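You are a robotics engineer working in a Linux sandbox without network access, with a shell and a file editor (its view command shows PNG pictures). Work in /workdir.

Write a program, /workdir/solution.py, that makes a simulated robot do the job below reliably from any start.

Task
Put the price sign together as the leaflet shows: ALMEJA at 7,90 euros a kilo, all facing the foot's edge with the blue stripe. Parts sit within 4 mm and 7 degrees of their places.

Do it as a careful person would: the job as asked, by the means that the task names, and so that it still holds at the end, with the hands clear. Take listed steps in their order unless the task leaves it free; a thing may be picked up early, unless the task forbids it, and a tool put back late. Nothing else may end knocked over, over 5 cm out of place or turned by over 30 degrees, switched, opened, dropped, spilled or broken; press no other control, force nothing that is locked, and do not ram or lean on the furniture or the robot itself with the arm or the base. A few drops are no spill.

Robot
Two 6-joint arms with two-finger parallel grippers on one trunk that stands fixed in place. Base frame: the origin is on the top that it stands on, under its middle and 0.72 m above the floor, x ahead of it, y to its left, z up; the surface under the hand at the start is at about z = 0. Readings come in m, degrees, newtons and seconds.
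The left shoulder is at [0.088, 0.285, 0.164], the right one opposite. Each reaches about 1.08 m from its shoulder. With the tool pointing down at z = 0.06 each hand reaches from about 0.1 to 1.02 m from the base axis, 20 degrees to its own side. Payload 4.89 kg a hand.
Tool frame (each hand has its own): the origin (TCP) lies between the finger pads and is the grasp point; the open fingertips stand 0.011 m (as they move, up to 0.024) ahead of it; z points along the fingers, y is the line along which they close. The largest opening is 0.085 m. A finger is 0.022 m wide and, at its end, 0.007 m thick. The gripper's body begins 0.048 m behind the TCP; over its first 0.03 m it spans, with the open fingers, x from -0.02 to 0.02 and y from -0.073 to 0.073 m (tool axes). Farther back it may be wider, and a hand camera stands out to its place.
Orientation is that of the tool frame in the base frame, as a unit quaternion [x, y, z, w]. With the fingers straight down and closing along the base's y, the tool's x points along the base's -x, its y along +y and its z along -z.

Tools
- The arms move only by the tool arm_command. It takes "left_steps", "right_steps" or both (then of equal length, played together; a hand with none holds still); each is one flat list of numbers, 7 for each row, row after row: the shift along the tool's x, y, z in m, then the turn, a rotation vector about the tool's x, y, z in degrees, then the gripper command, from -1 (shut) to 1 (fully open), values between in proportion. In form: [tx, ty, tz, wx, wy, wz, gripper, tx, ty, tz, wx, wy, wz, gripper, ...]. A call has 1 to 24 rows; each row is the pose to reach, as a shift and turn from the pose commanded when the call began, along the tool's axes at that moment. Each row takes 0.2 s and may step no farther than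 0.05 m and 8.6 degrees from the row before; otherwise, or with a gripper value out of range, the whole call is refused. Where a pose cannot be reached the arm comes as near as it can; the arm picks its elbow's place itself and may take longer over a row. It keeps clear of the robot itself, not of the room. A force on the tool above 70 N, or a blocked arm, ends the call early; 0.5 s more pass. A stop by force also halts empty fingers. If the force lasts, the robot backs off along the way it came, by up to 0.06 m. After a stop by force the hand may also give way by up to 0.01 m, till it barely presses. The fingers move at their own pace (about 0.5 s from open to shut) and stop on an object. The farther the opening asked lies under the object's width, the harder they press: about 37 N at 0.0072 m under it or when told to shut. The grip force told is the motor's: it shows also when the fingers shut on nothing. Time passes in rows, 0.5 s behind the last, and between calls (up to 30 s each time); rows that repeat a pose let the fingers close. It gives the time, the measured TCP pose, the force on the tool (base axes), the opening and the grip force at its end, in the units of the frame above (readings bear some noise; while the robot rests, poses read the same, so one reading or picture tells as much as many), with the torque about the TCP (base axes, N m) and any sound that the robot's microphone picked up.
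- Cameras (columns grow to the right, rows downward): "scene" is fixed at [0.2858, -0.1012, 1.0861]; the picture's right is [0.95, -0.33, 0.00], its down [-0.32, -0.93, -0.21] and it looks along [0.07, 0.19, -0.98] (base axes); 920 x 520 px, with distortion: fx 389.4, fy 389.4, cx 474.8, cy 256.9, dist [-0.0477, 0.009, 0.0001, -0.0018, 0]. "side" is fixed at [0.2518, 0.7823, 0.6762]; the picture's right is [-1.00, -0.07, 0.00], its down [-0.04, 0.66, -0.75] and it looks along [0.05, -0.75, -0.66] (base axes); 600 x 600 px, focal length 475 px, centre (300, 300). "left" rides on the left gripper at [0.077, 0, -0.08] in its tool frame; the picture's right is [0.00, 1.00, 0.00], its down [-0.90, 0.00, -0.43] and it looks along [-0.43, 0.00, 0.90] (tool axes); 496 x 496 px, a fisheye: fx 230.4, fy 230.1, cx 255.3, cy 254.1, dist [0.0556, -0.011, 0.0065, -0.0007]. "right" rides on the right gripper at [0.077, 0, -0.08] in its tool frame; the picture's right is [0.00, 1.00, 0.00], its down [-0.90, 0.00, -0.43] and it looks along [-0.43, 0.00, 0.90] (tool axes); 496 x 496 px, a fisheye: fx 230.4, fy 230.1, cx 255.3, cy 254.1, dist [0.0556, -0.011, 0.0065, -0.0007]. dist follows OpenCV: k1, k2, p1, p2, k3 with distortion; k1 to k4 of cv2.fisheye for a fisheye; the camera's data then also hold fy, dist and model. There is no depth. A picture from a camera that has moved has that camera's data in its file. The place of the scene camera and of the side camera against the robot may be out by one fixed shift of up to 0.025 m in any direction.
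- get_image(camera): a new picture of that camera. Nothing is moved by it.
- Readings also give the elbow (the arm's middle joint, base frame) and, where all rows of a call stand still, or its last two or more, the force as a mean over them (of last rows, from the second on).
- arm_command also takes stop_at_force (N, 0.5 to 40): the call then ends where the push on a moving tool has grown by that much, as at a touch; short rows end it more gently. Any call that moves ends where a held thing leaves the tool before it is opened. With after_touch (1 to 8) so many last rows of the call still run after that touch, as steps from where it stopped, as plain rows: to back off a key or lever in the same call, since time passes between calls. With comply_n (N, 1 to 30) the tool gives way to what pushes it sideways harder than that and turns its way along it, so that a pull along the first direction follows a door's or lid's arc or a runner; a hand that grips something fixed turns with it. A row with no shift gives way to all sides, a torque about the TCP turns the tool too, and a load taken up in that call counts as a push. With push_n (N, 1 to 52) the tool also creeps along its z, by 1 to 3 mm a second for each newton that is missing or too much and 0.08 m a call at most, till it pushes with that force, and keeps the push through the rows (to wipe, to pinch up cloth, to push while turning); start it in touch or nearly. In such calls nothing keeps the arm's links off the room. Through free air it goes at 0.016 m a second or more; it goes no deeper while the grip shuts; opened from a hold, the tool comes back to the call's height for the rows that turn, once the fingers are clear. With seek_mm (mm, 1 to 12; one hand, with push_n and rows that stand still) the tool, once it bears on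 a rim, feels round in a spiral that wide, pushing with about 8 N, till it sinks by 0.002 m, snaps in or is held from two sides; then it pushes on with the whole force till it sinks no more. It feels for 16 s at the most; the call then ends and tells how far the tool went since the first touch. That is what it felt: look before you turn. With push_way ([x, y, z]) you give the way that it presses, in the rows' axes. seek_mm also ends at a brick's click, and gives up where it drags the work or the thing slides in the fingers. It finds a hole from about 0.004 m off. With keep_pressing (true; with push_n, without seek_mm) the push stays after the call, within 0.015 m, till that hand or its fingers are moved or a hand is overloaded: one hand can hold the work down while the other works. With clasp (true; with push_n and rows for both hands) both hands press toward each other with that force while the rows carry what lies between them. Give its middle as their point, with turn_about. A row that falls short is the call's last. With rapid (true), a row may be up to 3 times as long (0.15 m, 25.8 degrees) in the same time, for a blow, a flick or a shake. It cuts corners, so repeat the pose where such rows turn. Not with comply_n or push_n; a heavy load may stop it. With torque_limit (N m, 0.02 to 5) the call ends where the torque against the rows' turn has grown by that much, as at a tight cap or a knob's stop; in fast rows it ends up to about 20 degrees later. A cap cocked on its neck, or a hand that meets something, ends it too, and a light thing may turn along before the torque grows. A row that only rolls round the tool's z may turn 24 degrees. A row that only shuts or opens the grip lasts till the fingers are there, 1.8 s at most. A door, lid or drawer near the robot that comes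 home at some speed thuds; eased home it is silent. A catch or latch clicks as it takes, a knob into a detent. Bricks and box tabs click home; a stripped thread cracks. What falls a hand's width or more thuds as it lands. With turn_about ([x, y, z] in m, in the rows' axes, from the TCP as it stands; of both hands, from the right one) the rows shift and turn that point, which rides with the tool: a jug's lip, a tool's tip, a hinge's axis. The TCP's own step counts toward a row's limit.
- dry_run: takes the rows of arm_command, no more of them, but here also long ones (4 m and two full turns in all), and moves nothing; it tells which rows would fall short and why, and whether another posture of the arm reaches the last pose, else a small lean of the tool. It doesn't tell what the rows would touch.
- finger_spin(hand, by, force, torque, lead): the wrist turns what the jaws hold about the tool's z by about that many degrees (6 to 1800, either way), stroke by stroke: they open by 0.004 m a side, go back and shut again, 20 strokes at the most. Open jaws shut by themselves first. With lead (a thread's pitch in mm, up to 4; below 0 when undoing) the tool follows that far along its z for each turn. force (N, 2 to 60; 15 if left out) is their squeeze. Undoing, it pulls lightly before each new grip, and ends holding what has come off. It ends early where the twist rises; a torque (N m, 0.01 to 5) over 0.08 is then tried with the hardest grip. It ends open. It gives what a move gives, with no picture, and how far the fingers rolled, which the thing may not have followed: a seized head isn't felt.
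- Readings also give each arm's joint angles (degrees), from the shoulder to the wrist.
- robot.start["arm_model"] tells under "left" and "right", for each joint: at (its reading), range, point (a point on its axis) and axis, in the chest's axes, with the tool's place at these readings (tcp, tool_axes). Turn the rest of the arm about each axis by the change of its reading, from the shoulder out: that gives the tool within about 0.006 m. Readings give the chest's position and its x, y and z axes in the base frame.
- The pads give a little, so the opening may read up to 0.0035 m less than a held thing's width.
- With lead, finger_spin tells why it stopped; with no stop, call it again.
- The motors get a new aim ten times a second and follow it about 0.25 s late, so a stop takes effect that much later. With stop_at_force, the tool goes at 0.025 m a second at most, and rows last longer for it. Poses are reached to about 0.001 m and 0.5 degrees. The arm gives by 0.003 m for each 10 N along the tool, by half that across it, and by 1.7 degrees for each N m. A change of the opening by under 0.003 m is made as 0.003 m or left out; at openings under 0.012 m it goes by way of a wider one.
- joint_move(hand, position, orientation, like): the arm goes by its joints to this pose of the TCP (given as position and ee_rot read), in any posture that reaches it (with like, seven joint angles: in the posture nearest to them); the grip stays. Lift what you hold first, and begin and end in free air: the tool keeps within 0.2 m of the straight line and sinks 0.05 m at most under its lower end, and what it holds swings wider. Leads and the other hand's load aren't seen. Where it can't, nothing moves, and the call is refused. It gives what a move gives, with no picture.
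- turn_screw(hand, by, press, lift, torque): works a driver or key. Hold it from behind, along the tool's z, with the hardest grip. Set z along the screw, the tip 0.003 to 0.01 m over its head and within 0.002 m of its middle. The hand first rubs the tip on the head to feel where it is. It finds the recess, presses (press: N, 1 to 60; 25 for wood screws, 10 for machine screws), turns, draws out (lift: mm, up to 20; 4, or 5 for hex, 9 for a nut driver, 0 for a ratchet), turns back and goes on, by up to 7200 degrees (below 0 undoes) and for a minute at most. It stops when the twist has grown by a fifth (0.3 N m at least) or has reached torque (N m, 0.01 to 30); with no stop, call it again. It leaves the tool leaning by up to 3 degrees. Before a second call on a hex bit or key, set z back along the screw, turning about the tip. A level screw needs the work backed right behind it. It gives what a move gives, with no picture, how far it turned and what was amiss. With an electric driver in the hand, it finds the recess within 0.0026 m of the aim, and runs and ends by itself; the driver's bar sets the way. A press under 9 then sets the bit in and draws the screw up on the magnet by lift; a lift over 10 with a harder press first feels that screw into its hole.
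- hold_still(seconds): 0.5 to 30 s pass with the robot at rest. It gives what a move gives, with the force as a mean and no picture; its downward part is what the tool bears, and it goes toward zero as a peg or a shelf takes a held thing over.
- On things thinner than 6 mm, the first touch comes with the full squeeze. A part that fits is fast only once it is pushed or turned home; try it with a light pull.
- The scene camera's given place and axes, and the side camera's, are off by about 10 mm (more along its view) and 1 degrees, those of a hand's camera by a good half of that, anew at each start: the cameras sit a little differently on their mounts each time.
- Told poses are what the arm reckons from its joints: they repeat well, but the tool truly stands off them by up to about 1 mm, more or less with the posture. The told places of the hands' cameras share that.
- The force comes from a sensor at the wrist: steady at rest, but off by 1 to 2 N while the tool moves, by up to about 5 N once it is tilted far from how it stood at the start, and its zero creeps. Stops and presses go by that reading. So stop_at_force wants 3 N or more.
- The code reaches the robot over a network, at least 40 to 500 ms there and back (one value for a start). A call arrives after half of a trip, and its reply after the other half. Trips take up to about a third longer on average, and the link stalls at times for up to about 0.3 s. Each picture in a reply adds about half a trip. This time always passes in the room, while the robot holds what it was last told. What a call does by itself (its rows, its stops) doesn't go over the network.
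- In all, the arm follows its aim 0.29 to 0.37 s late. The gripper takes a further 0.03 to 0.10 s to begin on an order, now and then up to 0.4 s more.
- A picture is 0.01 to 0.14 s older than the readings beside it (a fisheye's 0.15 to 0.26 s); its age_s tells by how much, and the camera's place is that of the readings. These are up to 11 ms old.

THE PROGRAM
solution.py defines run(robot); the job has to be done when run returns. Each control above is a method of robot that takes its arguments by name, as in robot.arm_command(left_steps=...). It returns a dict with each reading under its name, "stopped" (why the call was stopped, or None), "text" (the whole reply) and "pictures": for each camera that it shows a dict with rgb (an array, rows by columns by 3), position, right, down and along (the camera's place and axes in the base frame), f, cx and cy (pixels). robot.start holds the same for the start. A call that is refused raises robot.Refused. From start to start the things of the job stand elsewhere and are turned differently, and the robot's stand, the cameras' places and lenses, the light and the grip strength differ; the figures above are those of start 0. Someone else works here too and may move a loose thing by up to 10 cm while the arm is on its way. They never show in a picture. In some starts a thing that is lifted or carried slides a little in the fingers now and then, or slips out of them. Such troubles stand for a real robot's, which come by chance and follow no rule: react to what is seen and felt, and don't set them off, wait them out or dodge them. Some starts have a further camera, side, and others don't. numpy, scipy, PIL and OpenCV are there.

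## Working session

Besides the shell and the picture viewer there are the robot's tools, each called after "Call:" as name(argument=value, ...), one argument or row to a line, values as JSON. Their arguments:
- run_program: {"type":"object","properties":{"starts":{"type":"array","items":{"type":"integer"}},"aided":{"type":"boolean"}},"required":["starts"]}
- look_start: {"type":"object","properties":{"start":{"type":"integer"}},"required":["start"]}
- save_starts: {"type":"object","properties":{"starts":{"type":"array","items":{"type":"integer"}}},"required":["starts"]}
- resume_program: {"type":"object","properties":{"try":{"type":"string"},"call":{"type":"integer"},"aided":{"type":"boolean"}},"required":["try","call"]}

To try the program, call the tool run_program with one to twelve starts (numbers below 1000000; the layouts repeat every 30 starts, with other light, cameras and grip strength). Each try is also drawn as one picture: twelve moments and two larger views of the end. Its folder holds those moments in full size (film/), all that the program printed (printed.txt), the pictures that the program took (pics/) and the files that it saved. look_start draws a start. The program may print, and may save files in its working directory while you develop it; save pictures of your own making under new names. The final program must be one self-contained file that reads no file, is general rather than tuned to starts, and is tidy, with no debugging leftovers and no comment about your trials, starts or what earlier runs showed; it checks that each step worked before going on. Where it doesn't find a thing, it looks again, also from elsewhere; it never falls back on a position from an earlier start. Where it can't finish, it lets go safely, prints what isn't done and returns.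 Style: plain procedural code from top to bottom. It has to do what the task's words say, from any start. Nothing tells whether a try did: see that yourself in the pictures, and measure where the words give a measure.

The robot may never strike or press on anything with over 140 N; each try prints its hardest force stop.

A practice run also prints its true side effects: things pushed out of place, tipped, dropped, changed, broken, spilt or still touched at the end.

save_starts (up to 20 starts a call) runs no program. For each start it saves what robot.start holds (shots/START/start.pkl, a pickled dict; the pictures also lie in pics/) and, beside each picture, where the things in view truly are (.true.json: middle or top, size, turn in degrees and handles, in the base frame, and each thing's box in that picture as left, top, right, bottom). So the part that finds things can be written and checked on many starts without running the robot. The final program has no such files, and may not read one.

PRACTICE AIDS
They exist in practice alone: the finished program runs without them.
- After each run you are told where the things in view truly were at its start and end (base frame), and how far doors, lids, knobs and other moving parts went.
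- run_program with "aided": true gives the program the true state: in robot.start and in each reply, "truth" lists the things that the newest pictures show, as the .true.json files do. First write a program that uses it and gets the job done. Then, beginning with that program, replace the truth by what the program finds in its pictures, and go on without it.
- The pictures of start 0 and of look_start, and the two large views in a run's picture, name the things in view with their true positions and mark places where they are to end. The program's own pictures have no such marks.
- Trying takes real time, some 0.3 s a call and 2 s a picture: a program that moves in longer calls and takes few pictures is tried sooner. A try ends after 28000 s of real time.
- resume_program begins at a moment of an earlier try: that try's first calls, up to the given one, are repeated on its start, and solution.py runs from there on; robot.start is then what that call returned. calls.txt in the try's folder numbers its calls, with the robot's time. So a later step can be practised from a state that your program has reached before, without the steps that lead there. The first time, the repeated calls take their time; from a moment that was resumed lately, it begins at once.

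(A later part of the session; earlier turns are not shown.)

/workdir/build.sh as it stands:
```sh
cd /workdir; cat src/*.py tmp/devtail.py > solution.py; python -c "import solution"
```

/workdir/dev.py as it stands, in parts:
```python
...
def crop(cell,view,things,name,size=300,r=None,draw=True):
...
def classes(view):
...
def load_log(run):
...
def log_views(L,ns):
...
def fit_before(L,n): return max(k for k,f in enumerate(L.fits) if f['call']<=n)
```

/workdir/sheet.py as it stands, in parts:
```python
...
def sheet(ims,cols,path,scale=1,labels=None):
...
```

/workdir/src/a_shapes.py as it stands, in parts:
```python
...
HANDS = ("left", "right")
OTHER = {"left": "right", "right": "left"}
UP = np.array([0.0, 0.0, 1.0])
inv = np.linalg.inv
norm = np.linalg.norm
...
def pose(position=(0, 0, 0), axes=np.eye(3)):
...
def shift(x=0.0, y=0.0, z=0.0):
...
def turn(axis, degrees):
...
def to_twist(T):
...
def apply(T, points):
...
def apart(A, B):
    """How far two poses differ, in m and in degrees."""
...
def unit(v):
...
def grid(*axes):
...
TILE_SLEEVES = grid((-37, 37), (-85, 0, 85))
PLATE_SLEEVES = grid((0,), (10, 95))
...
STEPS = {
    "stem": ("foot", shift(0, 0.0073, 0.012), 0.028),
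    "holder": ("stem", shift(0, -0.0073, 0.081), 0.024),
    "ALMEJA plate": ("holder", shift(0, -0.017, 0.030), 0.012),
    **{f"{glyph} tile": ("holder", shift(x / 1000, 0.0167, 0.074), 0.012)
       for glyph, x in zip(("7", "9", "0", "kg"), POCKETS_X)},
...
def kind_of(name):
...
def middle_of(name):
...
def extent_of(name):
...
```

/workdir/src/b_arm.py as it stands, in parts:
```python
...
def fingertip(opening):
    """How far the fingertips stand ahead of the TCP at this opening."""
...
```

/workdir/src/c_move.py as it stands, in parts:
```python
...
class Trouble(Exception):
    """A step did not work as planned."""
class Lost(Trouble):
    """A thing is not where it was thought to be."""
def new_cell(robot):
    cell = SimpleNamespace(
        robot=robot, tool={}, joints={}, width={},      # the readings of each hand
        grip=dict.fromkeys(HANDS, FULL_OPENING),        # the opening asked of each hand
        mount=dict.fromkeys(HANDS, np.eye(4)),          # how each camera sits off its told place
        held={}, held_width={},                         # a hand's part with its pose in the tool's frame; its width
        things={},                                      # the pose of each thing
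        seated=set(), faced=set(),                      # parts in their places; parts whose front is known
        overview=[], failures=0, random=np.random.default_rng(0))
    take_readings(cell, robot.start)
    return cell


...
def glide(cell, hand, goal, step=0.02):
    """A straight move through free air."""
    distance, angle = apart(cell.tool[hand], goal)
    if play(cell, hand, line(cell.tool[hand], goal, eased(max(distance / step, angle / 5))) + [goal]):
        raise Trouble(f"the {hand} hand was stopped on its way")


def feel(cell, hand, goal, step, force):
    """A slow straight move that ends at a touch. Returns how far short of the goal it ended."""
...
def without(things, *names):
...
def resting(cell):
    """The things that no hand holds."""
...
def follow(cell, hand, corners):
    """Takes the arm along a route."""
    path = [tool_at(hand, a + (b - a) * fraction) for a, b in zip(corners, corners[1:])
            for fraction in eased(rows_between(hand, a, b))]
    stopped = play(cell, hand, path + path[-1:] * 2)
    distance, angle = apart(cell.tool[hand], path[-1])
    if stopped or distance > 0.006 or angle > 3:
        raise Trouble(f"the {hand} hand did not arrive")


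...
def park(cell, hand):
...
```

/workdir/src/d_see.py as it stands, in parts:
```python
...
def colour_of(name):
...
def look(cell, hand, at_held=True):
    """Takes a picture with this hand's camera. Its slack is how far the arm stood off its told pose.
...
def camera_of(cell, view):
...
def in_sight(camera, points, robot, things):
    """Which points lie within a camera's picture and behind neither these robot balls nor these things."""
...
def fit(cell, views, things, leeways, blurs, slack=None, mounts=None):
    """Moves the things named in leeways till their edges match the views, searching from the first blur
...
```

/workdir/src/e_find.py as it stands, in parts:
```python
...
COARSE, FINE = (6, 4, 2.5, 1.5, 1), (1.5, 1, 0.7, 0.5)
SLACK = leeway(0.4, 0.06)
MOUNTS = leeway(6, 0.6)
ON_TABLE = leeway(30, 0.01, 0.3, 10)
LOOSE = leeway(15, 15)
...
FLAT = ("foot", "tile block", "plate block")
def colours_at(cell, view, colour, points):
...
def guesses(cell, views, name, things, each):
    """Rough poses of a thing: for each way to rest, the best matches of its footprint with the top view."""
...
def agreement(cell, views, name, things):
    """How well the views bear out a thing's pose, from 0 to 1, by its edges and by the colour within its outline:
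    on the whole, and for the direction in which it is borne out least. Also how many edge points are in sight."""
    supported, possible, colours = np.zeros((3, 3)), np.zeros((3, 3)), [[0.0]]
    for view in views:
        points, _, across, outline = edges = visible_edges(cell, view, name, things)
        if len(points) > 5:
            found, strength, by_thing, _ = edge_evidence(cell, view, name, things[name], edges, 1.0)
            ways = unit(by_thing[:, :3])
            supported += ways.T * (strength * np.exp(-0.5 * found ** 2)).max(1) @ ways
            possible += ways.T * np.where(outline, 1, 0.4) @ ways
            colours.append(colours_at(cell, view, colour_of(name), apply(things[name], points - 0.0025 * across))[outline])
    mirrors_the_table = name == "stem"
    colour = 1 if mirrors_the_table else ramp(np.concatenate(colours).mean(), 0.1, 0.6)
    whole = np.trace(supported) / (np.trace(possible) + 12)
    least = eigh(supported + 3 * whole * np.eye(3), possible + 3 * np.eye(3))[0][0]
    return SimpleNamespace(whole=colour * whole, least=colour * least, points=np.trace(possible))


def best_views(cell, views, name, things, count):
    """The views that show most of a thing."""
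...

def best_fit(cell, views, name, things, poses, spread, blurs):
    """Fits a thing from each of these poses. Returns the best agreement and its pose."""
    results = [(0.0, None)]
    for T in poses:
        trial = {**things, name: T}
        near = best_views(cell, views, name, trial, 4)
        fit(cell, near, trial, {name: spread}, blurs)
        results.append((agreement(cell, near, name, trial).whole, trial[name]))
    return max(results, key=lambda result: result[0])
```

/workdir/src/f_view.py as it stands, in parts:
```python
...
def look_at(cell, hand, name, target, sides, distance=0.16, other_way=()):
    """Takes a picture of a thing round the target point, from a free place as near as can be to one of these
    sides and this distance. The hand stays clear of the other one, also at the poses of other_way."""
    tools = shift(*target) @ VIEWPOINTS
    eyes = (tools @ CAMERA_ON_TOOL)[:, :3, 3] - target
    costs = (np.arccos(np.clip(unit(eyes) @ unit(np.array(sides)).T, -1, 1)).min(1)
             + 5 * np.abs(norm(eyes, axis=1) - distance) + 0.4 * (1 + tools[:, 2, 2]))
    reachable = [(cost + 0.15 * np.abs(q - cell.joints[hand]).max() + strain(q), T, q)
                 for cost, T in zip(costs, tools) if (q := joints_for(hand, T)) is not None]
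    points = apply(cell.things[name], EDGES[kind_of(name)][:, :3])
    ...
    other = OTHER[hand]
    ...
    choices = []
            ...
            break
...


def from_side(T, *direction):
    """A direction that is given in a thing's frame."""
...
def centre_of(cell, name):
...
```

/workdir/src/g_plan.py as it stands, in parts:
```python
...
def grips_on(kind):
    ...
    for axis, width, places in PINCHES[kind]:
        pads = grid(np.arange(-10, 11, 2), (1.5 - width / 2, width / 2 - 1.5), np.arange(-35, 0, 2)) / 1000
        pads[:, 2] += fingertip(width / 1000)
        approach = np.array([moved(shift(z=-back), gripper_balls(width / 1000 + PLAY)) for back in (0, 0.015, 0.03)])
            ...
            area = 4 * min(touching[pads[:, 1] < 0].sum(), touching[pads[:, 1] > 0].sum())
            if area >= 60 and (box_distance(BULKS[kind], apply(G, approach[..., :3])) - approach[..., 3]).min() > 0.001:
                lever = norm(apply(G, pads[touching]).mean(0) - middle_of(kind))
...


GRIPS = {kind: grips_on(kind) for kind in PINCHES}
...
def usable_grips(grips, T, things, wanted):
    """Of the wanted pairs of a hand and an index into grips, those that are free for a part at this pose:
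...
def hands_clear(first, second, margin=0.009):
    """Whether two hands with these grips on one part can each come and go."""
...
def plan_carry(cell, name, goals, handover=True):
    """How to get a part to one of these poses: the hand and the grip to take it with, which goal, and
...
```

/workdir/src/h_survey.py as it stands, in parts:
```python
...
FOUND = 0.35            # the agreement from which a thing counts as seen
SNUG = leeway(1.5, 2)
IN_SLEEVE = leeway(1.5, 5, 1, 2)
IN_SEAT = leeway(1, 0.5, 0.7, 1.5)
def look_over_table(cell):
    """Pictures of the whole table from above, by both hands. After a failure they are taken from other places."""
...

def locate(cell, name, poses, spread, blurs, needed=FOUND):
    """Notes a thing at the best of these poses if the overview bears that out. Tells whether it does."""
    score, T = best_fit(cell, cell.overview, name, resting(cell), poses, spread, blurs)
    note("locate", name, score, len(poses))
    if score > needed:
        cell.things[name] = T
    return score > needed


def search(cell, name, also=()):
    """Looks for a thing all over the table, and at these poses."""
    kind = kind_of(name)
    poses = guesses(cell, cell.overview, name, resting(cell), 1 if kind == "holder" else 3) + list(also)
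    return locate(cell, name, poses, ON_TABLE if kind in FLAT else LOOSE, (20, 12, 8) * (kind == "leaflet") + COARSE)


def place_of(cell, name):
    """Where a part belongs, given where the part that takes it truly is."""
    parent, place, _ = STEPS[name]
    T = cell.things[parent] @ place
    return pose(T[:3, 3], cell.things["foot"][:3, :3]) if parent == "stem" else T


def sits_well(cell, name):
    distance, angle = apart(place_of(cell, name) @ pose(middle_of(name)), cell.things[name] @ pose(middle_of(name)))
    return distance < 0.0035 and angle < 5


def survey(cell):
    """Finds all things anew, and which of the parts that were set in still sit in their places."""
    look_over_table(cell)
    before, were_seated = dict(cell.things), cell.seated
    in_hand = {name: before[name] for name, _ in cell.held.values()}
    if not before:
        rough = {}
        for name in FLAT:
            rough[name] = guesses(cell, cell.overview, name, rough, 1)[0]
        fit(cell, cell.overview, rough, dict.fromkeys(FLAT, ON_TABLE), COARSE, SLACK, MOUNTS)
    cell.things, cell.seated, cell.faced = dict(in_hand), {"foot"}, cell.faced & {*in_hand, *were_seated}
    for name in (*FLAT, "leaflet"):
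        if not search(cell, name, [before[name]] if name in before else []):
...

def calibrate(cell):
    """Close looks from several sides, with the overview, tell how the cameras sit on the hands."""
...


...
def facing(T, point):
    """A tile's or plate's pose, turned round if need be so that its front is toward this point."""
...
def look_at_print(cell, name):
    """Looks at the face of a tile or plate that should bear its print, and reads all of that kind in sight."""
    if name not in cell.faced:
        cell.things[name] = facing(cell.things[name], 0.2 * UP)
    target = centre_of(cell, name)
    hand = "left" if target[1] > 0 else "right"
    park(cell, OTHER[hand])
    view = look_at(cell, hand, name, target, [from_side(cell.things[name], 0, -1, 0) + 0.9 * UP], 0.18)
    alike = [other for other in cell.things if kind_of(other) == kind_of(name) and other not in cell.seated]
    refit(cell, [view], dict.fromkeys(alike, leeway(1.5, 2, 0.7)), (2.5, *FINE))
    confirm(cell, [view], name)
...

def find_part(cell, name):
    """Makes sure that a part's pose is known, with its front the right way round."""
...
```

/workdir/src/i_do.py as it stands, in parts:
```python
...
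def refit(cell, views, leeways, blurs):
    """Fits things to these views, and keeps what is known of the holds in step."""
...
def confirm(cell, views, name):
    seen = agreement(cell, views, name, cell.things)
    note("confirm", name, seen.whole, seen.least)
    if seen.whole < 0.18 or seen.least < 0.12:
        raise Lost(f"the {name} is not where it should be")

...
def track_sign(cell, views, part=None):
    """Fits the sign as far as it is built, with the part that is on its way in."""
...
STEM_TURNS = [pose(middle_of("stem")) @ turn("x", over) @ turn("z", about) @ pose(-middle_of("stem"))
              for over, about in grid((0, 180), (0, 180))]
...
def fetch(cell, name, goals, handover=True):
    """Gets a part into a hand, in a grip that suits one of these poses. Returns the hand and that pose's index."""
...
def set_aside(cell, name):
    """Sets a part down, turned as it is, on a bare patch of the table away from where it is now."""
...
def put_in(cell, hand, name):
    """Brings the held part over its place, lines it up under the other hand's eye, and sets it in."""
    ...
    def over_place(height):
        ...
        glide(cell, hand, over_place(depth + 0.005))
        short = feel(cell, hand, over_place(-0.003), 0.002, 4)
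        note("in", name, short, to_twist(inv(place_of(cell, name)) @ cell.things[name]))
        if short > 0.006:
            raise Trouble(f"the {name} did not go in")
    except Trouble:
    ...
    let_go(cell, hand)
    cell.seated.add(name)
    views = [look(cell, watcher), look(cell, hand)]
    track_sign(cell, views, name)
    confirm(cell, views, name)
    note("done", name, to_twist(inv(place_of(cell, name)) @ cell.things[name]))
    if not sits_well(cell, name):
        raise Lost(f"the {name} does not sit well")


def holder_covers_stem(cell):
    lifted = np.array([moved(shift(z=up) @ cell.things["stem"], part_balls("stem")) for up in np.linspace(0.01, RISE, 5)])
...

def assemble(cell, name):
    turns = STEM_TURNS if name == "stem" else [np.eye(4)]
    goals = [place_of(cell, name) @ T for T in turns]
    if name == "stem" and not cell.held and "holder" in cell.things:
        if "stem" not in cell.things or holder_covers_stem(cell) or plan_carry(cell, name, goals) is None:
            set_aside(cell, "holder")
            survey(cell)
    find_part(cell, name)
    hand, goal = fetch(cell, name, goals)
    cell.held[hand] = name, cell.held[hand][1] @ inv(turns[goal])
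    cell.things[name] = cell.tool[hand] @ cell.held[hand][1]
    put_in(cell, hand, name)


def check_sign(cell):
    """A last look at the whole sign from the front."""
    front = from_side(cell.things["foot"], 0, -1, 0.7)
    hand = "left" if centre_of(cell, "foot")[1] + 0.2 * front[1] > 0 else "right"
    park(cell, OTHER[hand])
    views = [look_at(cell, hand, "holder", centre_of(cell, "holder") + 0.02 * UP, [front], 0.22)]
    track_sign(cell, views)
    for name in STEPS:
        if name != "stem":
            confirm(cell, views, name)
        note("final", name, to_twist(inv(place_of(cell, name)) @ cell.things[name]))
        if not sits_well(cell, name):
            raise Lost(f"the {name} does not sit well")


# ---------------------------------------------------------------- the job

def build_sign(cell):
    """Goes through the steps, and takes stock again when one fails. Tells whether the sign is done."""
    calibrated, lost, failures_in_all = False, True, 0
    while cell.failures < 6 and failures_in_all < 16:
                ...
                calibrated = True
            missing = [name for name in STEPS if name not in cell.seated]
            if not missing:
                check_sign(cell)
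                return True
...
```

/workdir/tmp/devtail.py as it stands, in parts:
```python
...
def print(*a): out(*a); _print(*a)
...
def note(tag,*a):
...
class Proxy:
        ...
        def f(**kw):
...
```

```bash
cd /workdir && export OMP_NUM_THREADS=1 && cat >> dev.py <<'E'
def view_calls(L):
    out=[];n=0
    for t,x in L.all:
        if t=='call': n=x['n']
        if t=='view': out.append(n)
    return out
def state_at(L,n,count=8):
    """cell as it was at call n, with the next `count` views as its overview"""
    vc=view_calls(L); ns=[i for i,c in enumerate(vc) if c>n][:count]
    cell,views=log_views(L,ns); f=L.fits[fit_before(L,n)]
    cell.mount=dict(f['mount']); cell.things=dict(f['after']); cell.overview=views; return cell
E
cat > s24.py <<'E'
import dev
from dev import *
for run,n in (('012_start0',97),('012_start2',223),('012_start3',271),('012_start1',50),('012_start1',79)):
    L=load_log(run); cell=state_at(L,n); print(run,n)
    o=[]
    for name in cell.things:
        tr=dict(cell.things); near=best_views(cell,cell.overview,name,tr,4)
        fit(cell,near,tr,{name:ON_TABLE if name in FLAT else SNUG},(4,2.5,1.5,1))
        a=agreement(cell,near,name,tr); d=apart(tr[name]@pose(middle_of(name)),cell.things[name]@pose(middle_of(name)))
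        o.append(f'{name}:{a.whole:.2f}/{a.least:.2f}({d[0]*1000:.0f},{d[1]:.0f})')
    print('  ',*o)
E
python s24.py
```

```text
012_start0 97
   foot:0.59/0.52(1,0) tile block:0.76/0.74(1,0) plate block:0.77/0.74(0,0) leaflet:0.77/0.65(1,0) holder:0.65/0.65(1,0) yellow plate:0.74/0.60(1,2) ALMEJA plate:0.43/0.40(1,0) unread 0 tile:0.70/0.72(1,1) unread 1 tile:0.70/0.68(1,1) unread 2 tile:0.69/0.70(1,2) unread 3 tile:0.71/0.73(1,1) kg tile:0.74/0.75(1,1) unread 5 tile:0.70/0.70(1,1) stem:0.26/0.26(0,0)
012_start2 223
   foot:0.59/0.49(1,0) tile block:0.70/0.61(1,0) plate block:0.78/0.70(0,0) leaflet:0.79/0.68(2,1) holder:0.64/0.63(0,0) yellow plate:0.82/0.78(0,0) ALMEJA plate:0.72/0.64(1,1) kg tile:0.69/0.66(1,1) stem:0.43/0.43(1,0) 4 tile:0.62/0.62(1,1) 0 tile:0.00/0.00(1,1) 7 tile:0.55/0.50(2,1) 9 tile:0.48/0.40(2,1) 2 tile:0.69/0.68(1,0)
012_start3 271
   foot:0.64/0.50(1,0) tile block:0.64/0.58(1,0) plate block:0.68/0.64(1,0) leaflet:0.73/0.57(1,1) holder:0.17/0.17(1,0) yellow plate:0.76/0.69(1,1) ALMEJA plate:0.63/0.42(1,3) kg tile:0.65/0.60(2,0) stem:0.24/0.18(0,0) 4 tile:0.56/0.52(2,2) 0 tile:0.50/0.42(3,4) 9 tile:0.46/0.39(1,3) 7 tile:0.55/0.54(0,3) 2 tile:0.54/0.46(1,1)
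012_start1 50
   foot:0.71/0.69(0,0) tile block:0.68/0.63(0,0) plate block:0.69/0.70(1,0) leaflet:0.75/0.58(1,1) holder:0.00/0.00(1,2) yellow plate:0.69/0.64(1,1) ALMEJA plate:0.39/0.31(1,1) unread 0 tile:0.63/0.60(1,1) unread 1 tile:0.64/0.62(1,1) unread 2 tile:0.66/0.66(1,2) unread 3 tile:0.64/0.63(1,1) kg tile:0.63/0.62(0,1) unread 5 tile:0.65/0.64(1,1) stem:0.65/0.66(1,1)
012_start1 79
   foot:0.72/0.70(0,0) tile block:0.68/0.64(1,0) plate block:0.67/0.66(0,0) leaflet:0.72/0.50(1,0) holder:0.74/0.70(0,0) yellow plate:0.59/0.55(1,2) ALMEJA plate:0.39/0.32(1,0) unread 0 tile:0.63/0.63(1,0) unread 1 tile:0.64/0.58(1,1) unread 2 tile:0.66/0.66(1,1) unread 3 tile:0.62/0.62(1,0) kg tile:0.65/0.63(1,1) unread 5 tile:0.69/0.67(0,1) stem:0.66/0.62(11,4)
```

```bash
cd /workdir && export OMP_NUM_THREADS=1 && cat > s25.py <<'E'
import dev
from dev import *
L=load_log('012_start3'); cell=state_at(L,271)
near=best_views(cell,cell.overview,'holder',cell.things,4)
ims=[crop(cell,v,cell.things,'holder',300,draw=False) for v in near]
for v in near:
    print(agreement(cell,[v],'holder',cell.things))
    w=copy.copy(v); w.lens=dict(v.lens,rgb=classes(v)); ims.append(crop(cell,w,cell.things,'holder',300,draw=False))
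sheet(ims,4,'tmp/s.png',1)
E
python s25.py
```

```text
namespace(whole=np.float64(0.0), least=np.float64(0.0), points=np.float64(182.39999999999995))
namespace(whole=np.float64(0.1303974260795869), least=np.float64(0.13516541692363784), points=np.float64(160.40000000000006))
namespace(whole=np.float64(0.42286070886968546), least=np.float64(0.4391694062606692), points=np.float64(108.19999999999999))
namespace(whole=np.float64(0.323330270988852), least=np.float64(0.30632382071622527), points=np.float64(127.60000000000002))
```

View /workdir/tmp/s.png

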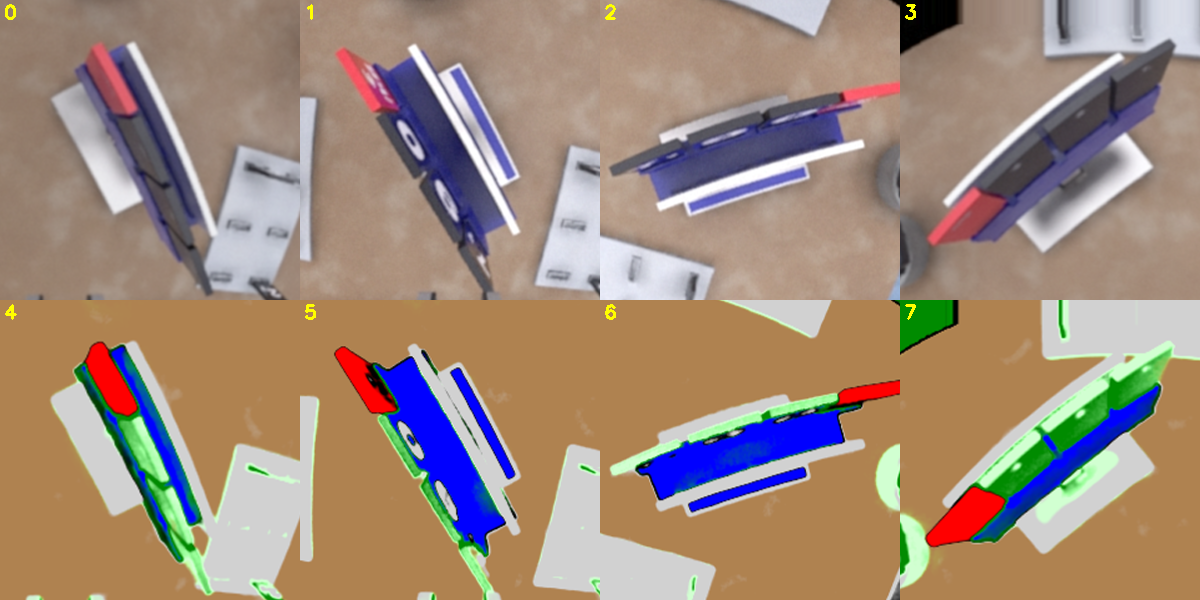

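```bash
cd /workdir && export OMP_NUM_THREADS=1 && python - <<'E'
import re
def sub(f,a,b,n=1):
    s=open(f).read(); assert s.count(a)>=1,(f,a); open(f,'w').write(s.replace(a,b) if n==0 else s.replace(a,b,n))
# e_find
sub('src/e_find.py','''            colours.append(colours_at(cell, view, colour_of(name), apply(things[name], points - 0.0025 * across))[outline])
''','''            within = apply(things[name], points - 0.0025 * across)
            shown = outline & in_sight(camera_of(cell, view), within, view.robot, without(things, name))
            colours.append(colours_at(cell, view, colour_of(name), within)[shown])
''')
sub('src/e_find.py','''def best_fit(cell''','''def placed(things, name, T):
    """The things with one of them at a new pose. The foot and the blocks take along the parts that are on them."""
    riders = {}
    if name in FLAT and name in things:
        for part, part_pose in without(things, *FLAT, "leaflet").items():
            local = inv(things[name]) @ part_pose
            if np.all(np.abs(apply(local, middle_of(part))[:2]) < extent_of(name)[:2] / 2):
                riders[part] = T @ local
    return {**things, **riders, name: T}


def best_fit(cell''')
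sub('src/e_find.py','''        trial = {**things, name: T}
''','''        trial = placed(things, name, T)
''')
# f_view
sub('src/f_view.py','''    costs = (np.arccos(np.clip(unit(eyes) @ unit(np.array(sides)).T, -1, 1)).min(1)
             + 5 * np.abs(norm(eyes, axis=1) - distance) + 0.4 * (1 + tools[:, 2, 2]))
''','''    angles = np.arccos(np.clip(unit(eyes) @ unit(np.array(sides)).T, -1, 1)).min(1)
    costs = angles + 3 * np.maximum(angles - 0.4, 0) + 5 * np.abs(norm(eyes, axis=1) - distance) + 0.4 * (1 + tools[:, 2, 2])
''')
# g_plan: area that is left if the hand is 2 mm short
sub('src/g_plan.py','''        pads = grid(np.arange(-10, 11, 2), (1.5 - width / 2, width / 2 - 1.5), np.arange(-35, 0, 2)) / 1000
''','''        pads = grid(np.arange(-10, 11, 2), (1.5 - width / 2, width / 2 - 1.5), np.arange(-35, -2, 2)) / 1000
''')
sub('src/g_plan.py','area >= 60','area >= 56')
# c_move
sub('src/c_move.py','''        raise Trouble(f"the {hand} hand was stopped on its way")''','''        raise Lost(f"the {hand} hand was stopped on its way")''')
sub('src/c_move.py','''        raise Trouble(f"the {hand} hand did not arrive")''','''        raise Lost(f"the {hand} hand did not arrive")''')
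sub('src/c_move.py','''        seated=set(), faced=set(),                      # parts in their places; parts whose front is known''','''        seated={"foot"}, faced=set(),                   # parts in their places; parts whose front is known''')
s=open('src/h_survey.py').read()
a=s.index('def locate('); b=s.index('def calibrate(')
s=s[:a]+'''def locate(cell, name, poses, spread, blurs, needed=FOUND):
    """Notes a thing at the best of these poses if the overview bears that out. Tells whether it does."""
    score, T = best_fit(cell, cell.overview, name, resting(cell), poses, spread, blurs)
    note("locate", name, score, len(poses))
    if score > needed:
        cell.things.update(placed(resting(cell), name, T))
    return score > needed


def search(cell, name):
    """Looks for a thing all over the table. A part may also have dropped into its place."""
    kind = kind_of(name)
    poses = guesses(cell, cell.overview, name, without(resting(cell), name), 1 if kind == "holder" else 3)
    if name in cell.things:
        poses = [T for T in poses if T[:3, 0] @ cell.things[name][:3, 0] > 0] + [cell.things[name]]
    if name in STEPS and STEPS[name][0] in cell.seated:
        poses += [place_of(cell, name) @ turn("x", lean) for lean in (-12, 0, 12)]
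    return locate(cell, name, poses, ON_TABLE if kind in FLAT else LOOSE, (20, 12, 8) * (kind == "leaflet") + COARSE)


def forget(cell, name):
    del cell.things[name]
    cell.seated.discard(name)
    cell.faced.discard(name)


def place_of(cell, name):
    """Where a part belongs, given where the part that takes it truly is."""
    parent, place, _ = STEPS[name]
    T = cell.things[parent] @ place
    if parent == "stem":
        upright = cell.things["foot"] @ STEPS["stem"][1] @ place
        return pose((*T[:2, 3], upright[2, 3]), upright[:3, :3])
    return T


def sits_well(cell, name):
    middle = pose(middle_of(name))
    distance, angle = apart(place_of(cell, name) @ middle, cell.things[name] @ middle)
    return distance < 0.004 and angle < 5.5


def survey(cell):
    """Checks that each known thing is still where it was, and looks for the others."""
    look_over_table(cell)
    if not cell.things:
        rough = {}
        for name in FLAT:
            rough[name] = guesses(cell, cell.overview, name, rough, 1)[0]
        fit(cell, cell.overview, rough, dict.fromkeys(FLAT, ON_TABLE), COARSE, SLACK, MOUNTS)
    for name in (*FLAT, "leaflet"):
        unmoved = name in cell.things and locate(cell, name, [cell.things[name]], ON_TABLE, COARSE, 0.5)
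        if not unmoved and not search(cell, name):
            raise Lost(f"the {name} is not to be seen")
    # Once in their deep sockets, the stem and the holder go wherever the foot goes.
    for name, T in without(resting(cell), *FLAT, "leaflet", *cell.seated & {"stem", "holder"}).items():
        spread, needed = (IN_SEAT if name in cell.seated else SNUG), (0.5 if name in ("stem", "holder") else 0.28)
        if not locate(cell, name, [T], spread, (2.5, *FINE), needed):
            forget(cell, name)

    if "holder" not in cell.things:
        search(cell, "holder")
    for block, sleeves, floor in (("plate block", PLATE_SLEEVES, 10), ("tile block", TILE_SLEEVES, 12)):
        for index, (x, y) in enumerate(sleeves):
            T = cell.things[block] @ shift(x / 1000, y / 1000, floor / 1000)
            names = ("yellow plate", "ALMEJA plate") if block == "plate block" else ("kg tile", f"unread {index} tile")
            if all(apart(T, other)[0] > 0.008 for other in without(cell.things, block).values()):
                any(locate(cell, name, [T], IN_SLEEVE, (2.5, *FINE), 0.28) for name in names if name not in cell.things)
    for name in ("yellow plate", "stem", "ALMEJA plate"):
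        if name not in cell.things:
            search(cell, name)


'''+s[b:]
s=s.replace('''    if name not in cell.faced:
        cell.things[name] = facing(cell.things[name], 0.2 * UP)
    target = centre_of(cell, name)
    hand = "left" if target[1] > 0 else "right"
    park(cell, OTHER[hand])
    view = look_at(cell, hand, name, target, [from_side(cell.things[name], 0, -1, 0) + 0.9 * UP], 0.18)
''','''    if name not in cell.faced:
        cell.things[name] = facing(cell.things[name], 0.2 * UP)
    target, front = centre_of(cell, name), from_side(cell.things[name], 0, -1, 0)
    hand = "left" if (target[1] > 0) == (cell.failures % 2 == 0) else "right"
    park(cell, OTHER[hand])
    either_face = not name.startswith("unread") and front[2] < 0.5
    view = look_at(cell, hand, name, target, [front + 0.9 * UP] + [0.9 * UP - front] * int(either_face), 0.18)
''')
open('src/h_survey.py','w').write(s)
# i_do
sub('src/i_do.py','''    seen = agreement(cell, views, name, cell.things)
    note("confirm", name, seen.whole, seen.least)
    if seen.whole < 0.18 or seen.least < 0.12:
''','''    """Makes sure that the views show a thing at its pose. A pose that outlasts new surveys needs less proof."""
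    seen = agreement(cell, views, name, cell.things)
    note("confirm", name, seen.whole, seen.least)
    if min(seen.whole / 0.18, seen.least / 0.12) < 0.75 ** cell.failures:
''')
sub('src/i_do.py','''        short = feel(cell, hand, over_place(-0.003), 0.002, 4)
        note("in", name, short, to_twist(inv(place_of(cell, name)) @ cell.things[name]))
        if short > 0.006:
''','''        # Brushing the rim ends the move too, so it gets three goes.
        went_in = any(feel(cell, hand, over_place(-0.003), 0.002, 4) < 0.0065 for _ in range(3))
        note("in", name, 0.0 if went_in else 1.0, to_twist(inv(place_of(cell, name)) @ cell.things[name]))
        if not went_in:
''')
sub('src/i_do.py','''    cell.seated.add(name)
    views = [look(cell, watcher), look(cell, hand)]
''','''    views = [look(cell, watcher), look(cell, hand)]
''')
sub('src/i_do.py','''    if not sits_well(cell, name):
        raise Lost(f"the {name} does not sit well")


def holder_covers''','''    if not sits_well(cell, name):
        raise Lost(f"the {name} does not sit well")


def holder_covers''')
s=open('src/i_do.py').read()
a=s.index('def assemble('); b=s.index('# ---------------------------------------------------------------- the job')
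s=s[:a]+'''def assemble(cell, name):
    """Gets a part into its place."""
    turns = STEM_TURNS if name == "stem" else [np.eye(4)]
    goals = [place_of(cell, name) @ T for T in turns]
    if name == "stem" and not cell.held and "holder" in cell.things:
        if "stem" not in cell.things or holder_covers_stem(cell) or cell.failures == 3 or plan_carry(cell, name, goals) is None:
            set_aside(cell, "holder")
            survey(cell)
    find_part(cell, name)
    if cell.held or not sits_well(cell, name):
        hand, goal = fetch(cell, name, goals)
        cell.held[hand] = name, cell.held[hand][1] @ inv(turns[goal])
        cell.things[name] = cell.tool[hand] @ cell.held[hand][1]
        put_in(cell, hand, name)
    cell.seated.add(name)


def check_sign(cell):
    """A last look at the plate and the tiles, from two places in front of the sign."""
    sides = [from_side(cell.things["foot"], x, -1, 0.7) for x in (-0.6, 0.6)]
    hand = "left" if centre_of(cell, "foot")[1] + 0.1 * sum(sides)[1] > 0 else "right"
    park(cell, OTHER[hand])
    views = [look_at(cell, hand, "holder", centre_of(cell, "holder") + 0.03 * UP, [side], 0.2) for side in sides]
    track_sign(cell, views)
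    for name in without(STEPS, "stem", "holder"):
        refit(cell, views, {name: SNUG}, (2.5, *FINE))
        confirm(cell, views, name)
        note("final", name, to_twist(inv(place_of(cell, name)) @ cell.things[name]))
        if not sits_well(cell, name):
            cell.seated.remove(name)
            raise Lost(f"the {name} does not sit well")


'''+s[b:]
s=s.replace('''            missing = [name for name in STEPS if name not in cell.seated]
            if not missing:
''','''            missing = [name for name, _ in cell.held.values()] + [name for name in STEPS if name not in cell.seated]
            if not missing:
''')
open('src/i_do.py','w').write(s)
E
sh build.sh; cat > s26.py <<'E'
import dev
from dev import *
def nt(tag,*a):
    if tag=='locate': print(f'{a[0]}:{a[1]:.2f}',end=' ')
dev.note=nt; dev.look_over_table=lambda cell:None
for run,n,seated in (('012_start0',97,2),('012_start2',223,5),('012_start3',271,7)):
    L=load_log(run); cell=state_at(L,n); print('\n',run,n); cell.seated|=set(list(STEPS)[:seated])
    t=time.time(); survey(cell); print('\n',sorted(cell.seated),time.time()-t)
    if run=='012_start2':
        search(cell,'0 tile'); T=cell.things['0 tile']; print(centre_of(cell,'0 tile').round(3),T[:3,:3].round(2)); t=time.time()
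        p=plan_carry(cell,'0 tile',[place_of(cell,'0 tile')]); print(p and (p.hand,p.grip.width,p.grip.cost,p.second_grip and p.second_grip.width),time.time()-t)
        sheet([crop(cell,v,cell.things,'0 tile',250,r=40) for v in best_views(cell,cell.overview,'0 tile',cell.things,4)],4,'tmp/s.png',1)
print({k:len(v) for k,v in GRIPS.items()})
E
python s26.py
```

```text
 012_start0 97
foot:0.59 tile block:0.76 plate block:0.77 leaflet:0.77 yellow plate:0.76 ALMEJA plate:0.45 unread 0 tile:0.70 unread 1 tile:0.70 unread 2 tile:0.69 unread 3 tile:0.70 kg tile:0.74 unread 5 tile:0.70 
 ['foot', 'holder', 'stem'] 0.734050989151001

 012_start2 223
foot:0.59 tile block:0.70 plate block:0.78 leaflet:0.76 yellow plate:0.82 ALMEJA plate:0.73 kg tile:0.71 4 tile:0.63 0 tile:0.00 7 tile:0.55 9 tile:0.51 2 tile:0.69 unread 0 tile:0.00 unread 1 tile:0.00 unread 5 tile:0.00 
 ['7 tile', '9 tile', 'ALMEJA plate', 'foot', 'holder', 'stem'] 0.8471980094909668
0 tile:0.63 [0.218 0.274 0.004] [[ 0.34 -0.01 -0.94]
 [ 0.94 -0.03  0.34]
 [-0.03 -1.    0.  ]]
None 0.3147451877593994

 012_start3 271
foot:0.64 tile block:0.64 plate block:0.68 leaflet:0.72 yellow plate:0.76 ALMEJA plate:0.62 kg tile:0.68 4 tile:0.57 0 tile:0.43 9 tile:0.44 7 tile:0.58 2 tile:0.52 unread 0 tile:0.00 unread 1 tile:0.00 unread 4 tile:0.00 unread 5 tile:0.00 
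 ['0 tile', '7 tile', '9 tile', 'ALMEJA plate', 'foot', 'holder', 'kg tile', 'stem'] 0.9368278980255127
{'stem': 644, 'holder': 498, 'plate': 476, 'tile': 288}
```

View /workdir/tmp/s.png

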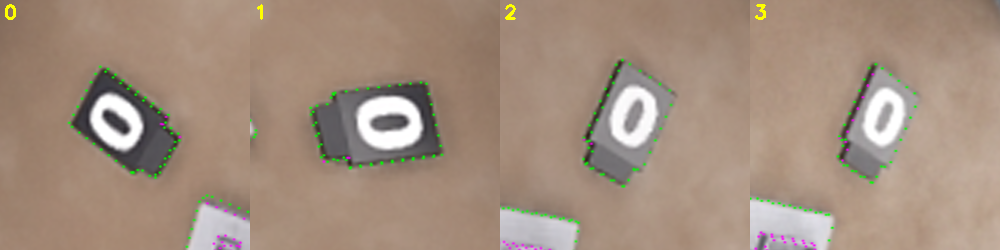

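```bash
cd /workdir && export OMP_NUM_THREADS=1 && sed -i 's/area >= 56/area >= 40/' src/g_plan.py && cat > s27.py <<'E'
import dev
from dev import *
dev.note=lambda *a:None; dev.look_over_table=lambda cell:None
L=load_log('012_start2'); cell=state_at(L,223); cell.seated|=set(list(STEPS)[:5]); survey(cell); search(cell,'0 tile')
pickle.dump((cell.things,cell.seated),open('tmp/drop2.pkl','wb'))
print({k:len(v) for k,v in GRIPS.items()})
name='0 tile'; G=GRIPS['tile']; things=without(cell.things,name); ev=set(itertools.product(HANDS,range(len(G))))
def d(g): return f"w{g.width*1000:.0f} at{np.round(apply(g.pose,np.array([0,0,fingertip(g.width)]))*1000,1)} dir{g.pose[:3,2].round(2)} c{g.cost:.1f}"
st=usable_grips(G,cell.things[name],things,ev); print(len(st))
for k in sorted(st,key=st.get)[:5]: print(k,round(st[k],2),d(G[k[1]]))
en=usable_grips(G,place_of(cell,name),things,ev); print(len(en))
for k in sorted(en,key=en.get)[:3]: print(k,round(en[k],2),d(G[k[1]]))
print(sum(hands_clear(G[a[1]],G[b[1]]) for a in st for b in en if a[0]!=b[0]))
t=time.time(); p=plan_carry(cell,name,[place_of(cell,name)]); print(p and (p.hand,d(p.grip),d(p.second_grip)),time.time()-t)
E
python s27.py
```

```text
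{'stem': 672, 'holder': 508, 'plate': 512, 'tile': 368}
6
('right', 292) 2.76 w41 at[ 0.   1.2 38. ] dir[0. 1. 0.] c1.5
('right', 293) 2.76 w41 at[ 0.   1.2 38. ] dir[0. 1. 0.] c1.5
('right', 257) 3.04 w41 at[ 0.   1.2 22. ] dir[0. 1. 0.] c1.9
('right', 256) 3.04 w41 at[ 0.   1.2 22. ] dir[0. 1. 0.] c1.9
('right', 330) 3.84 w41 at[ 0.   1.2 54. ] dir[0. 1. 0.] c2.4
94
('right', 26) 0.44 w6 at[ 0.  0. 18.] dir[-0.26  0.   -0.97] c0.1
('right', 27) 0.44 w6 at[ 0.  0. 18.] dir[-0.26  0.   -0.97] c0.1
('right', 24) 0.45 w6 at[ 0.  0. 18.] dir[ 0.  0. -1.] c0.1
100
('right', 'w41 at[ 0.   1.2 38. ] dir[0. 1. 0.] c1.5', 'w6 at[ 0.  0. 18.] dir[ 0.  0. -1.] c0.1') 0.8548939228057861
```

```bash
cd /workdir && sh build.sh
```

```text
(no output)
```

Call:
run_program(
  starts=[0,2,3,5,6,7],
  aided=true,
)

```text
start 0: the program ran to its end; ended at 712 s after 268 calls; force stops 0; side effects: none; picture: runs/013_start0/film.png
truly, at the start (base frame, m): sign foot middle [0.311, 0.051, 0.02], turned -175.0 degrees; sign stem middle [0.246, -0.069, 0.006], turned -124.0 degrees; tile holder middle [0.208, -0.255, 0.039], turned -61.0 degrees; clam name plate middle [0.432, -0.229, 0.033], turned -91.0 degrees; seven tile middle [0.307, 0.22, 0.044], turned -63.0 degrees; nine tile middle [0.383, 0.258, 0.044], turned -63.0 degrees; zero tile middle [0.198, 0.248, 0.044], turned -63.0 degrees; kilo tile middle [0.274, 0.286, 0.044], turned -63.0 degrees; leaflet middle [0.575, 0.195, 0.133], turned -102.0 degrees; two tile middle [0.35, 0.324, 0.044], turned -63.0 degrees; mussel name plate middle [0.347, -0.227, 0.033], turned -91.0 degrees; plate block middle [0.337, -0.227, 0.02], turned -91.0 degrees; tile block middle [0.29, 0.253, 0.011],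 turned -63.0 degrees
truly, at the end (base frame, m): sign foot middle [0.311, 0.051, 0.02], turned -175.0 degrees; sign stem middle [0.312, 0.043, 0.065], turned -175.0 degrees; tile holder middle [0.311, 0.05, 0.136], turned -175.0 degrees; clam name plate middle [0.31, 0.067, 0.146], turned -175.0 degrees; seven tile middle [0.38, 0.04, 0.199], turned -175.0 degrees; nine tile middle [0.335, 0.036, 0.199], turned -175.0 degrees; zero tile middle [0.291, 0.031, 0.199], turned -175.0 degrees; kilo tile middle [0.246, 0.028, 0.199], turned -175.0 degrees; two tile middle [0.351, 0.326, 0.044], turned -62.0 degrees; leaflet middle [0.575, 0.195, 0.133], turned -102.0 degrees; mussel name plate middle [0.348, -0.227, 0.033], turned -91.0 degrees; plate block middle [0.338, -0.227, 0.02], turned -91.0 degrees; tile block middle [0.293, 0.255, 0.011], turned -62.0 degrees
Trying again: the foot has been moved.
The sign is put together.
cpu 78 pics 81 calls 268

start 2: the program ran to its end; ended at 772 s after 266 calls; force stops 0; side effects: none; picture: runs/013_start2/film.png
truly, at the start (base frame, m): sign foot middle [0.203, -0.052, 0.02], turned -33.0 degrees; sign stem middle [0.396, -0.074, 0.006], turned -115.0 degrees; tile holder middle [0.245, -0.303, 0.036], turned -93.0 degrees; clam name plate middle [0.378, -0.352, 0.033], turned -93.0 degrees; seven tile middle [0.377, 0.131, 0.044], turned -95.0 degrees; nine tile middle [0.462, 0.124, 0.044], turned -95.0 degrees; zero tile middle [0.299, 0.212, 0.044], turned -95.0 degrees; kilo tile middle [0.383, 0.205, 0.044], turned -95.0 degrees; leaflet middle [0.594, -0.14, 0.133], turned -91.0 degrees; two tile middle [0.468, 0.198, 0.044], turned -95.0 degrees; mussel name plate middle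 [0.297, -0.348, 0.033], turned -93.0 degrees; tile block middle [0.38, 0.168, 0.011], turned -95.0 degrees; four tile middle [0.292, 0.139, 0.044], turned -95.0 degrees; plate block middle [0.283, -0.347, 0.02], turned -93.0 degrees
truly, at the end (base frame, m): sign foot middle [0.203, -0.052, 0.02], turned -33.0 degrees; sign stem middle [0.208, -0.045, 0.065], turned -33.0 degrees; tile holder middle [0.204, -0.051, 0.136], turned -33.0 degrees; clam name plate middle [0.194, -0.065, 0.146], turned -33.0 degrees; seven tile middle [0.157, -0.001, 0.199], turned -33.0 degrees; nine tile middle [0.194, -0.025, 0.199], turned -33.0 degrees; zero tile middle [0.231, -0.049, 0.199], turned -34.0 degrees; kilo tile middle [0.269, -0.074, 0.199], turned -33.0 degrees; mussel name plate middle [0.297, -0.348, 0.033], turned -93.0 degrees; two tile middle [0.469, 0.197, 0.044], turned -95.0 degrees; leaflet middle [0.594, -0.14, 0.133], turned -91.0 degrees; plate block middle [0.283, -0.347, 0.02], turned -93.0 degrees; tile block middle [0.382, 0.168, 0.011], turned -95.0 degrees
The sign is put together.
cpu 91 pics 76 calls 266

start 3: the program ran to its end; ended at 896 s after 331 calls; force stops 0; side effects: none; picture: runs/013_start3/film.png
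truly, at the start (base frame, m): sign foot middle [0.251, 0.035, 0.02], turned -151.0 degrees; sign stem middle [0.259, -0.093, 0.006], turned -94.0 degrees; tile holder middle [0.056, -0.231, 0.017], turned -92.0 degrees; clam name plate middle [0.377, -0.287, 0.033], turned -101.0 degrees; seven tile middle [0.361, 0.212, 0.044], turned -98.0 degrees; nine tile middle [0.445, 0.2, 0.044], turned -98.0 degrees; zero tile middle [0.287, 0.296, 0.044], turned -98.0 degrees; kilo tile middle [0.371, 0.285, 0.044], turned -98.0 degrees; leaflet middle [0.618, -0.03, 0.133], turned -88.0 degrees; two tile middle [0.455, 0.274, 0.044], turned -98.0 degrees; mussel name plate middle [0.293, -0.271, 0.033], turned -101.0 degrees
truly, at the end (base frame, m): sign foot middle [0.323, 0.036, 0.02], turned -152.0 degrees; sign stem middle [0.326, 0.03, 0.065], turned 28.0 degrees; tile holder middle [0.323, 0.036, 0.136], turned -151.0 degrees; clam name plate middle [0.315, 0.051, 0.146], turned -151.0 degrees; seven tile middle [0.39, 0.053, 0.199], turned -151.0 degrees; nine tile middle [0.49, 0.157, 0.003], turned -178.0 degrees; zero tile middle [0.287, 0.296, 0.044], turned -97.0 degrees; kilo tile middle [0.372, 0.285, 0.044], turned -97.0 degrees; two tile middle [0.456, 0.274, 0.044], turned -97.0 degrees; mussel name plate middle [0.293, -0.271, 0.033], turned -101.0 degrees; tile block middle [0.367, 0.248, 0.011], turned -97.0 degrees; four tile middle [0.278, 0.223, 0.044], turned -98.0 degrees; plate block middle [0.283, -0.269, 0.02], turned -101.0 degrees
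Trying again: the foot has been moved.
Trying again: the stem did not go in.
Trying again: the ALMEJA plate has slid in the fingers.
Trying again: the ALMEJA plate has slid in the fingers.
Trying again: the 7 tile has slid in the fingers.
#229 STOP stopped in row 5 (left hand): the held thing left the tool; the comman
Trying again: the 9 tile slipped out of the left hand.
Trying again: there is no free grip on the 9 tile.
Trying again: there is no free grip on the 9 tile.
Trying again: there is no free grip on the 9 tile.
Trying again: there is no free grip on the 9 tile.
Trying again: there is no free grip on the 9 tile.
Not done: 9 tile, 0 tile, kg tile.
cpu 95 pics 111 calls 331

start 5: the program ran to its end; ended at 686 s after 266 calls; force stops 0; side effects: none; picture: runs/013_start5/film.png
truly, at the start (base frame, m): sign foot middle [0.395, -0.076, 0.02], turned -99.0 degrees; sign stem middle [0.249, -0.036, 0.006], turned -69.0 degrees; tile holder middle [0.215, -0.122, 0.043], turned 22.0 degrees; clam name plate middle [0.435, -0.326, 0.033], turned -92.0 degrees; seven tile middle [0.319, 0.082, 0.044], turned -88.0 degrees; nine tile middle [0.404, 0.085, 0.044], turned -88.0 degrees; zero tile middle [0.232, 0.153, 0.044], turned -88.0 degrees; kilo tile middle [0.317, 0.156, 0.044], turned -88.0 degrees; leaflet middle [0.579, 0.02, 0.133], turned -90.0 degrees; mussel name plate middle [0.35, -0.323, 0.033], turned -92.0 degrees; two tile middle [0.402, 0.159, 0.044], turned -88.0 degrees; plate block middle [0.34, -0.322, 0.02], turned -92.0 degrees; tile block middle [0.318, 0.119, 0.011], turned -88.0 degrees
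truly, at the end (base frame, m): sign foot middle [0.395, -0.076, 0.02], turned -99.0 degrees; sign stem middle [0.402, -0.077, 0.065], turned -99.0 degrees; tile holder middle [0.395, -0.076, 0.136], turned -99.0 degrees; clam name plate middle [0.379, -0.073, 0.146], turned -99.0 degrees; seven tile middle [0.422, -0.012, 0.199], turned -99.0 degrees; nine tile middle [0.415, -0.056, 0.199], turned -99.0 degrees; zero tile middle [0.408, -0.101, 0.199], turned -99.0 degrees; kilo tile middle [0.402, -0.145, 0.199], turned -99.0 degrees; mussel name plate middle [0.349, -0.323, 0.033], turned -92.0 degrees; plate block middle [0.339, -0.322, 0.02], turned -92.0 degrees; two tile middle [0.402, 0.159, 0.044], turned -88.0 degrees
The sign is put together.
cpu 94 pics 74 calls 266

start 6: the program ran to its end; ended at 618 s after 217 calls; force stops 0; side effects: none; picture: runs/013_start6/film.png
truly, at the start (base frame, m): sign foot middle [0.298, 0.056, 0.02], turned 16.0 degrees; sign stem middle [0.394, -0.1, 0.006], turned -103.0 degrees; tile holder middle [0.145, -0.233, 0.043], turned -75.0 degrees; clam name plate middle [0.441, -0.286, 0.033], turned -99.0 degrees; seven tile middle [0.367, 0.231, 0.044], turned -94.0 degrees; nine tile middle [0.452, 0.225, 0.044], turned -94.0 degrees; zero tile middle [0.288, 0.31, 0.044], turned -94.0 degrees; kilo tile middle [0.373, 0.304, 0.044], turned -94.0 degrees; leaflet middle [0.608, 0.093, 0.133], turned -89.0 degrees; two tile middle [0.457, 0.298, 0.044], turned -94.0 degrees; mussel name plate middle [0.357, -0.272, 0.033], turned -99.0 degrees; plate block middle [0.347, -0.271, 0.02], turned -99.0 degrees; tile block middle [0.37, 0.267, 0.011], turned -94.0 degrees
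truly, at the end (base frame, m): sign foot middle [0.298, 0.056, 0.02], turned 16.0 degrees; sign stem middle [0.296, 0.064, 0.065], turned -164.0 degrees; tile holder middle [0.298, 0.057, 0.136], turned 16.0 degrees; clam name plate middle [0.416, -0.282, 0.018], turned -100.0 degrees; seven tile middle [0.367, 0.231, 0.044], turned -94.0 degrees; nine tile middle [0.452, 0.225, 0.044], turned -94.0 degrees; zero tile middle [0.288, 0.31, 0.044], turned -94.0 degrees; kilo tile middle [0.373, 0.304, 0.044], turned -94.0 degrees; two tile middle [0.457, 0.298, 0.044], turned -94.0 degrees; mussel name plate middle [0.357, -0.272, 0.033], turned -99.0 degrees; tile block middle [0.37, 0.267, 0.011], turned -94.0 degrees; plate block middle [0.347, -0.271, 0.02], turned -99.0 degrees; four tile middle [0.283, 0.236, 0.044], turned -94.0 degrees; leaflet middle [0.608, 0.093, 0.133], turned -89.0 degrees
#79 STOP stopped in row 5 (right hand): the held thing left the tool; the comma
Trying again: the holder slipped out of the right hand.
#153 STOP stopped in row 5 (right hand): the held thing left the tool; the comma
Trying again: the ALMEJA plate slipped out of the right hand.
Trying again: the face of the ALMEJA plate is not to be seen.
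Trying again: the face of the ALMEJA plate is not to be seen.
Trying again: the face of the ALMEJA plate is not to be seen.
Trying again: the face of the ALMEJA plate is not to be seen.
Trying again: the face of the ALMEJA plate is not to be seen.
Not done: ALMEJA plate, 7 tile, 9 tile, 0 tile, kg tile.
cpu 80 pics 62 calls 217

start 7: the program ran to its end; ended at 1158 s after 439 calls; force stops 0; side effects: none; picture: runs/013_start7/film.png
truly, at the start (base frame, m): sign foot middle [0.251, 0.056, 0.02], turned -164.0 degrees; sign stem middle [0.423, -0.01, 0.006], turned -105.0 degrees; tile holder middle [0.235, -0.312, 0.024], turned 88.0 degrees; clam name plate middle [0.52, -0.261, 0.033], turned -89.0 degrees; seven tile middle [0.385, 0.221, 0.044], turned -87.0 degrees; nine tile middle [0.47, 0.226, 0.044], turned -87.0 degrees; zero tile middle [0.296, 0.29, 0.044], turned -87.0 degrees; kilo tile middle [0.381, 0.295, 0.044], turned -87.0 degrees; leaflet middle [0.629, 0.07, 0.133], turned -90.0 degrees; two tile middle [0.466, 0.3, 0.044], turned -87.0 degrees; mussel name plate middle [0.435, -0.263, 0.033], turned -89.0 degrees; plate block middle [0.425, -0.263, 0.02], turned -89.0 degrees; tile block middle [0.383, 0.258, 0.011], turned -87.0 degrees
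truly, at the end (base frame, m): sign foot middle [0.251, 0.056, 0.02], turned -164.0 degrees; sign stem middle [0.253, 0.049, 0.065], turned 16.0 degrees; tile holder middle [0.251, 0.056, 0.136], turned -164.0 degrees; clam name plate middle [0.246, 0.072, 0.146], turned -164.0 degrees; seven tile middle [0.32, 0.058, 0.199], turned -164.0 degrees; nine tile middle [0.278, 0.046, 0.199], turned -163.0 degrees; zero tile middle [0.234, 0.033, 0.199], turned -163.0 degrees; kilo tile middle [0.191, 0.021, 0.199], turned -164.0 degrees; two tile middle [0.465, 0.3, 0.044], turned -87.0 degrees; mussel name plate middle [0.432, -0.263, 0.033], turned -89.0 degrees; plate block middle [0.422, -0.264, 0.02], turned -89.0 degrees; tile block middle [0.382, 0.258, 0.011], turned -86.0 degrees; four tile middle [0.299, 0.216, 0.044], turned -86.0 degrees
Trying again: the left hand did not get the stem.
Trying again: the ALMEJA plate did not go in.
Trying again: the ALMEJA plate did not go in.
Trying again: the ALMEJA plate did not go in.
Trying again: the ALMEJA plate did not go in.
Trying again: the kg tile did not go in.
Trying again: the 0 tile does not sit well.
The sign is put together.
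cpu 139 pics 131 calls 439
```

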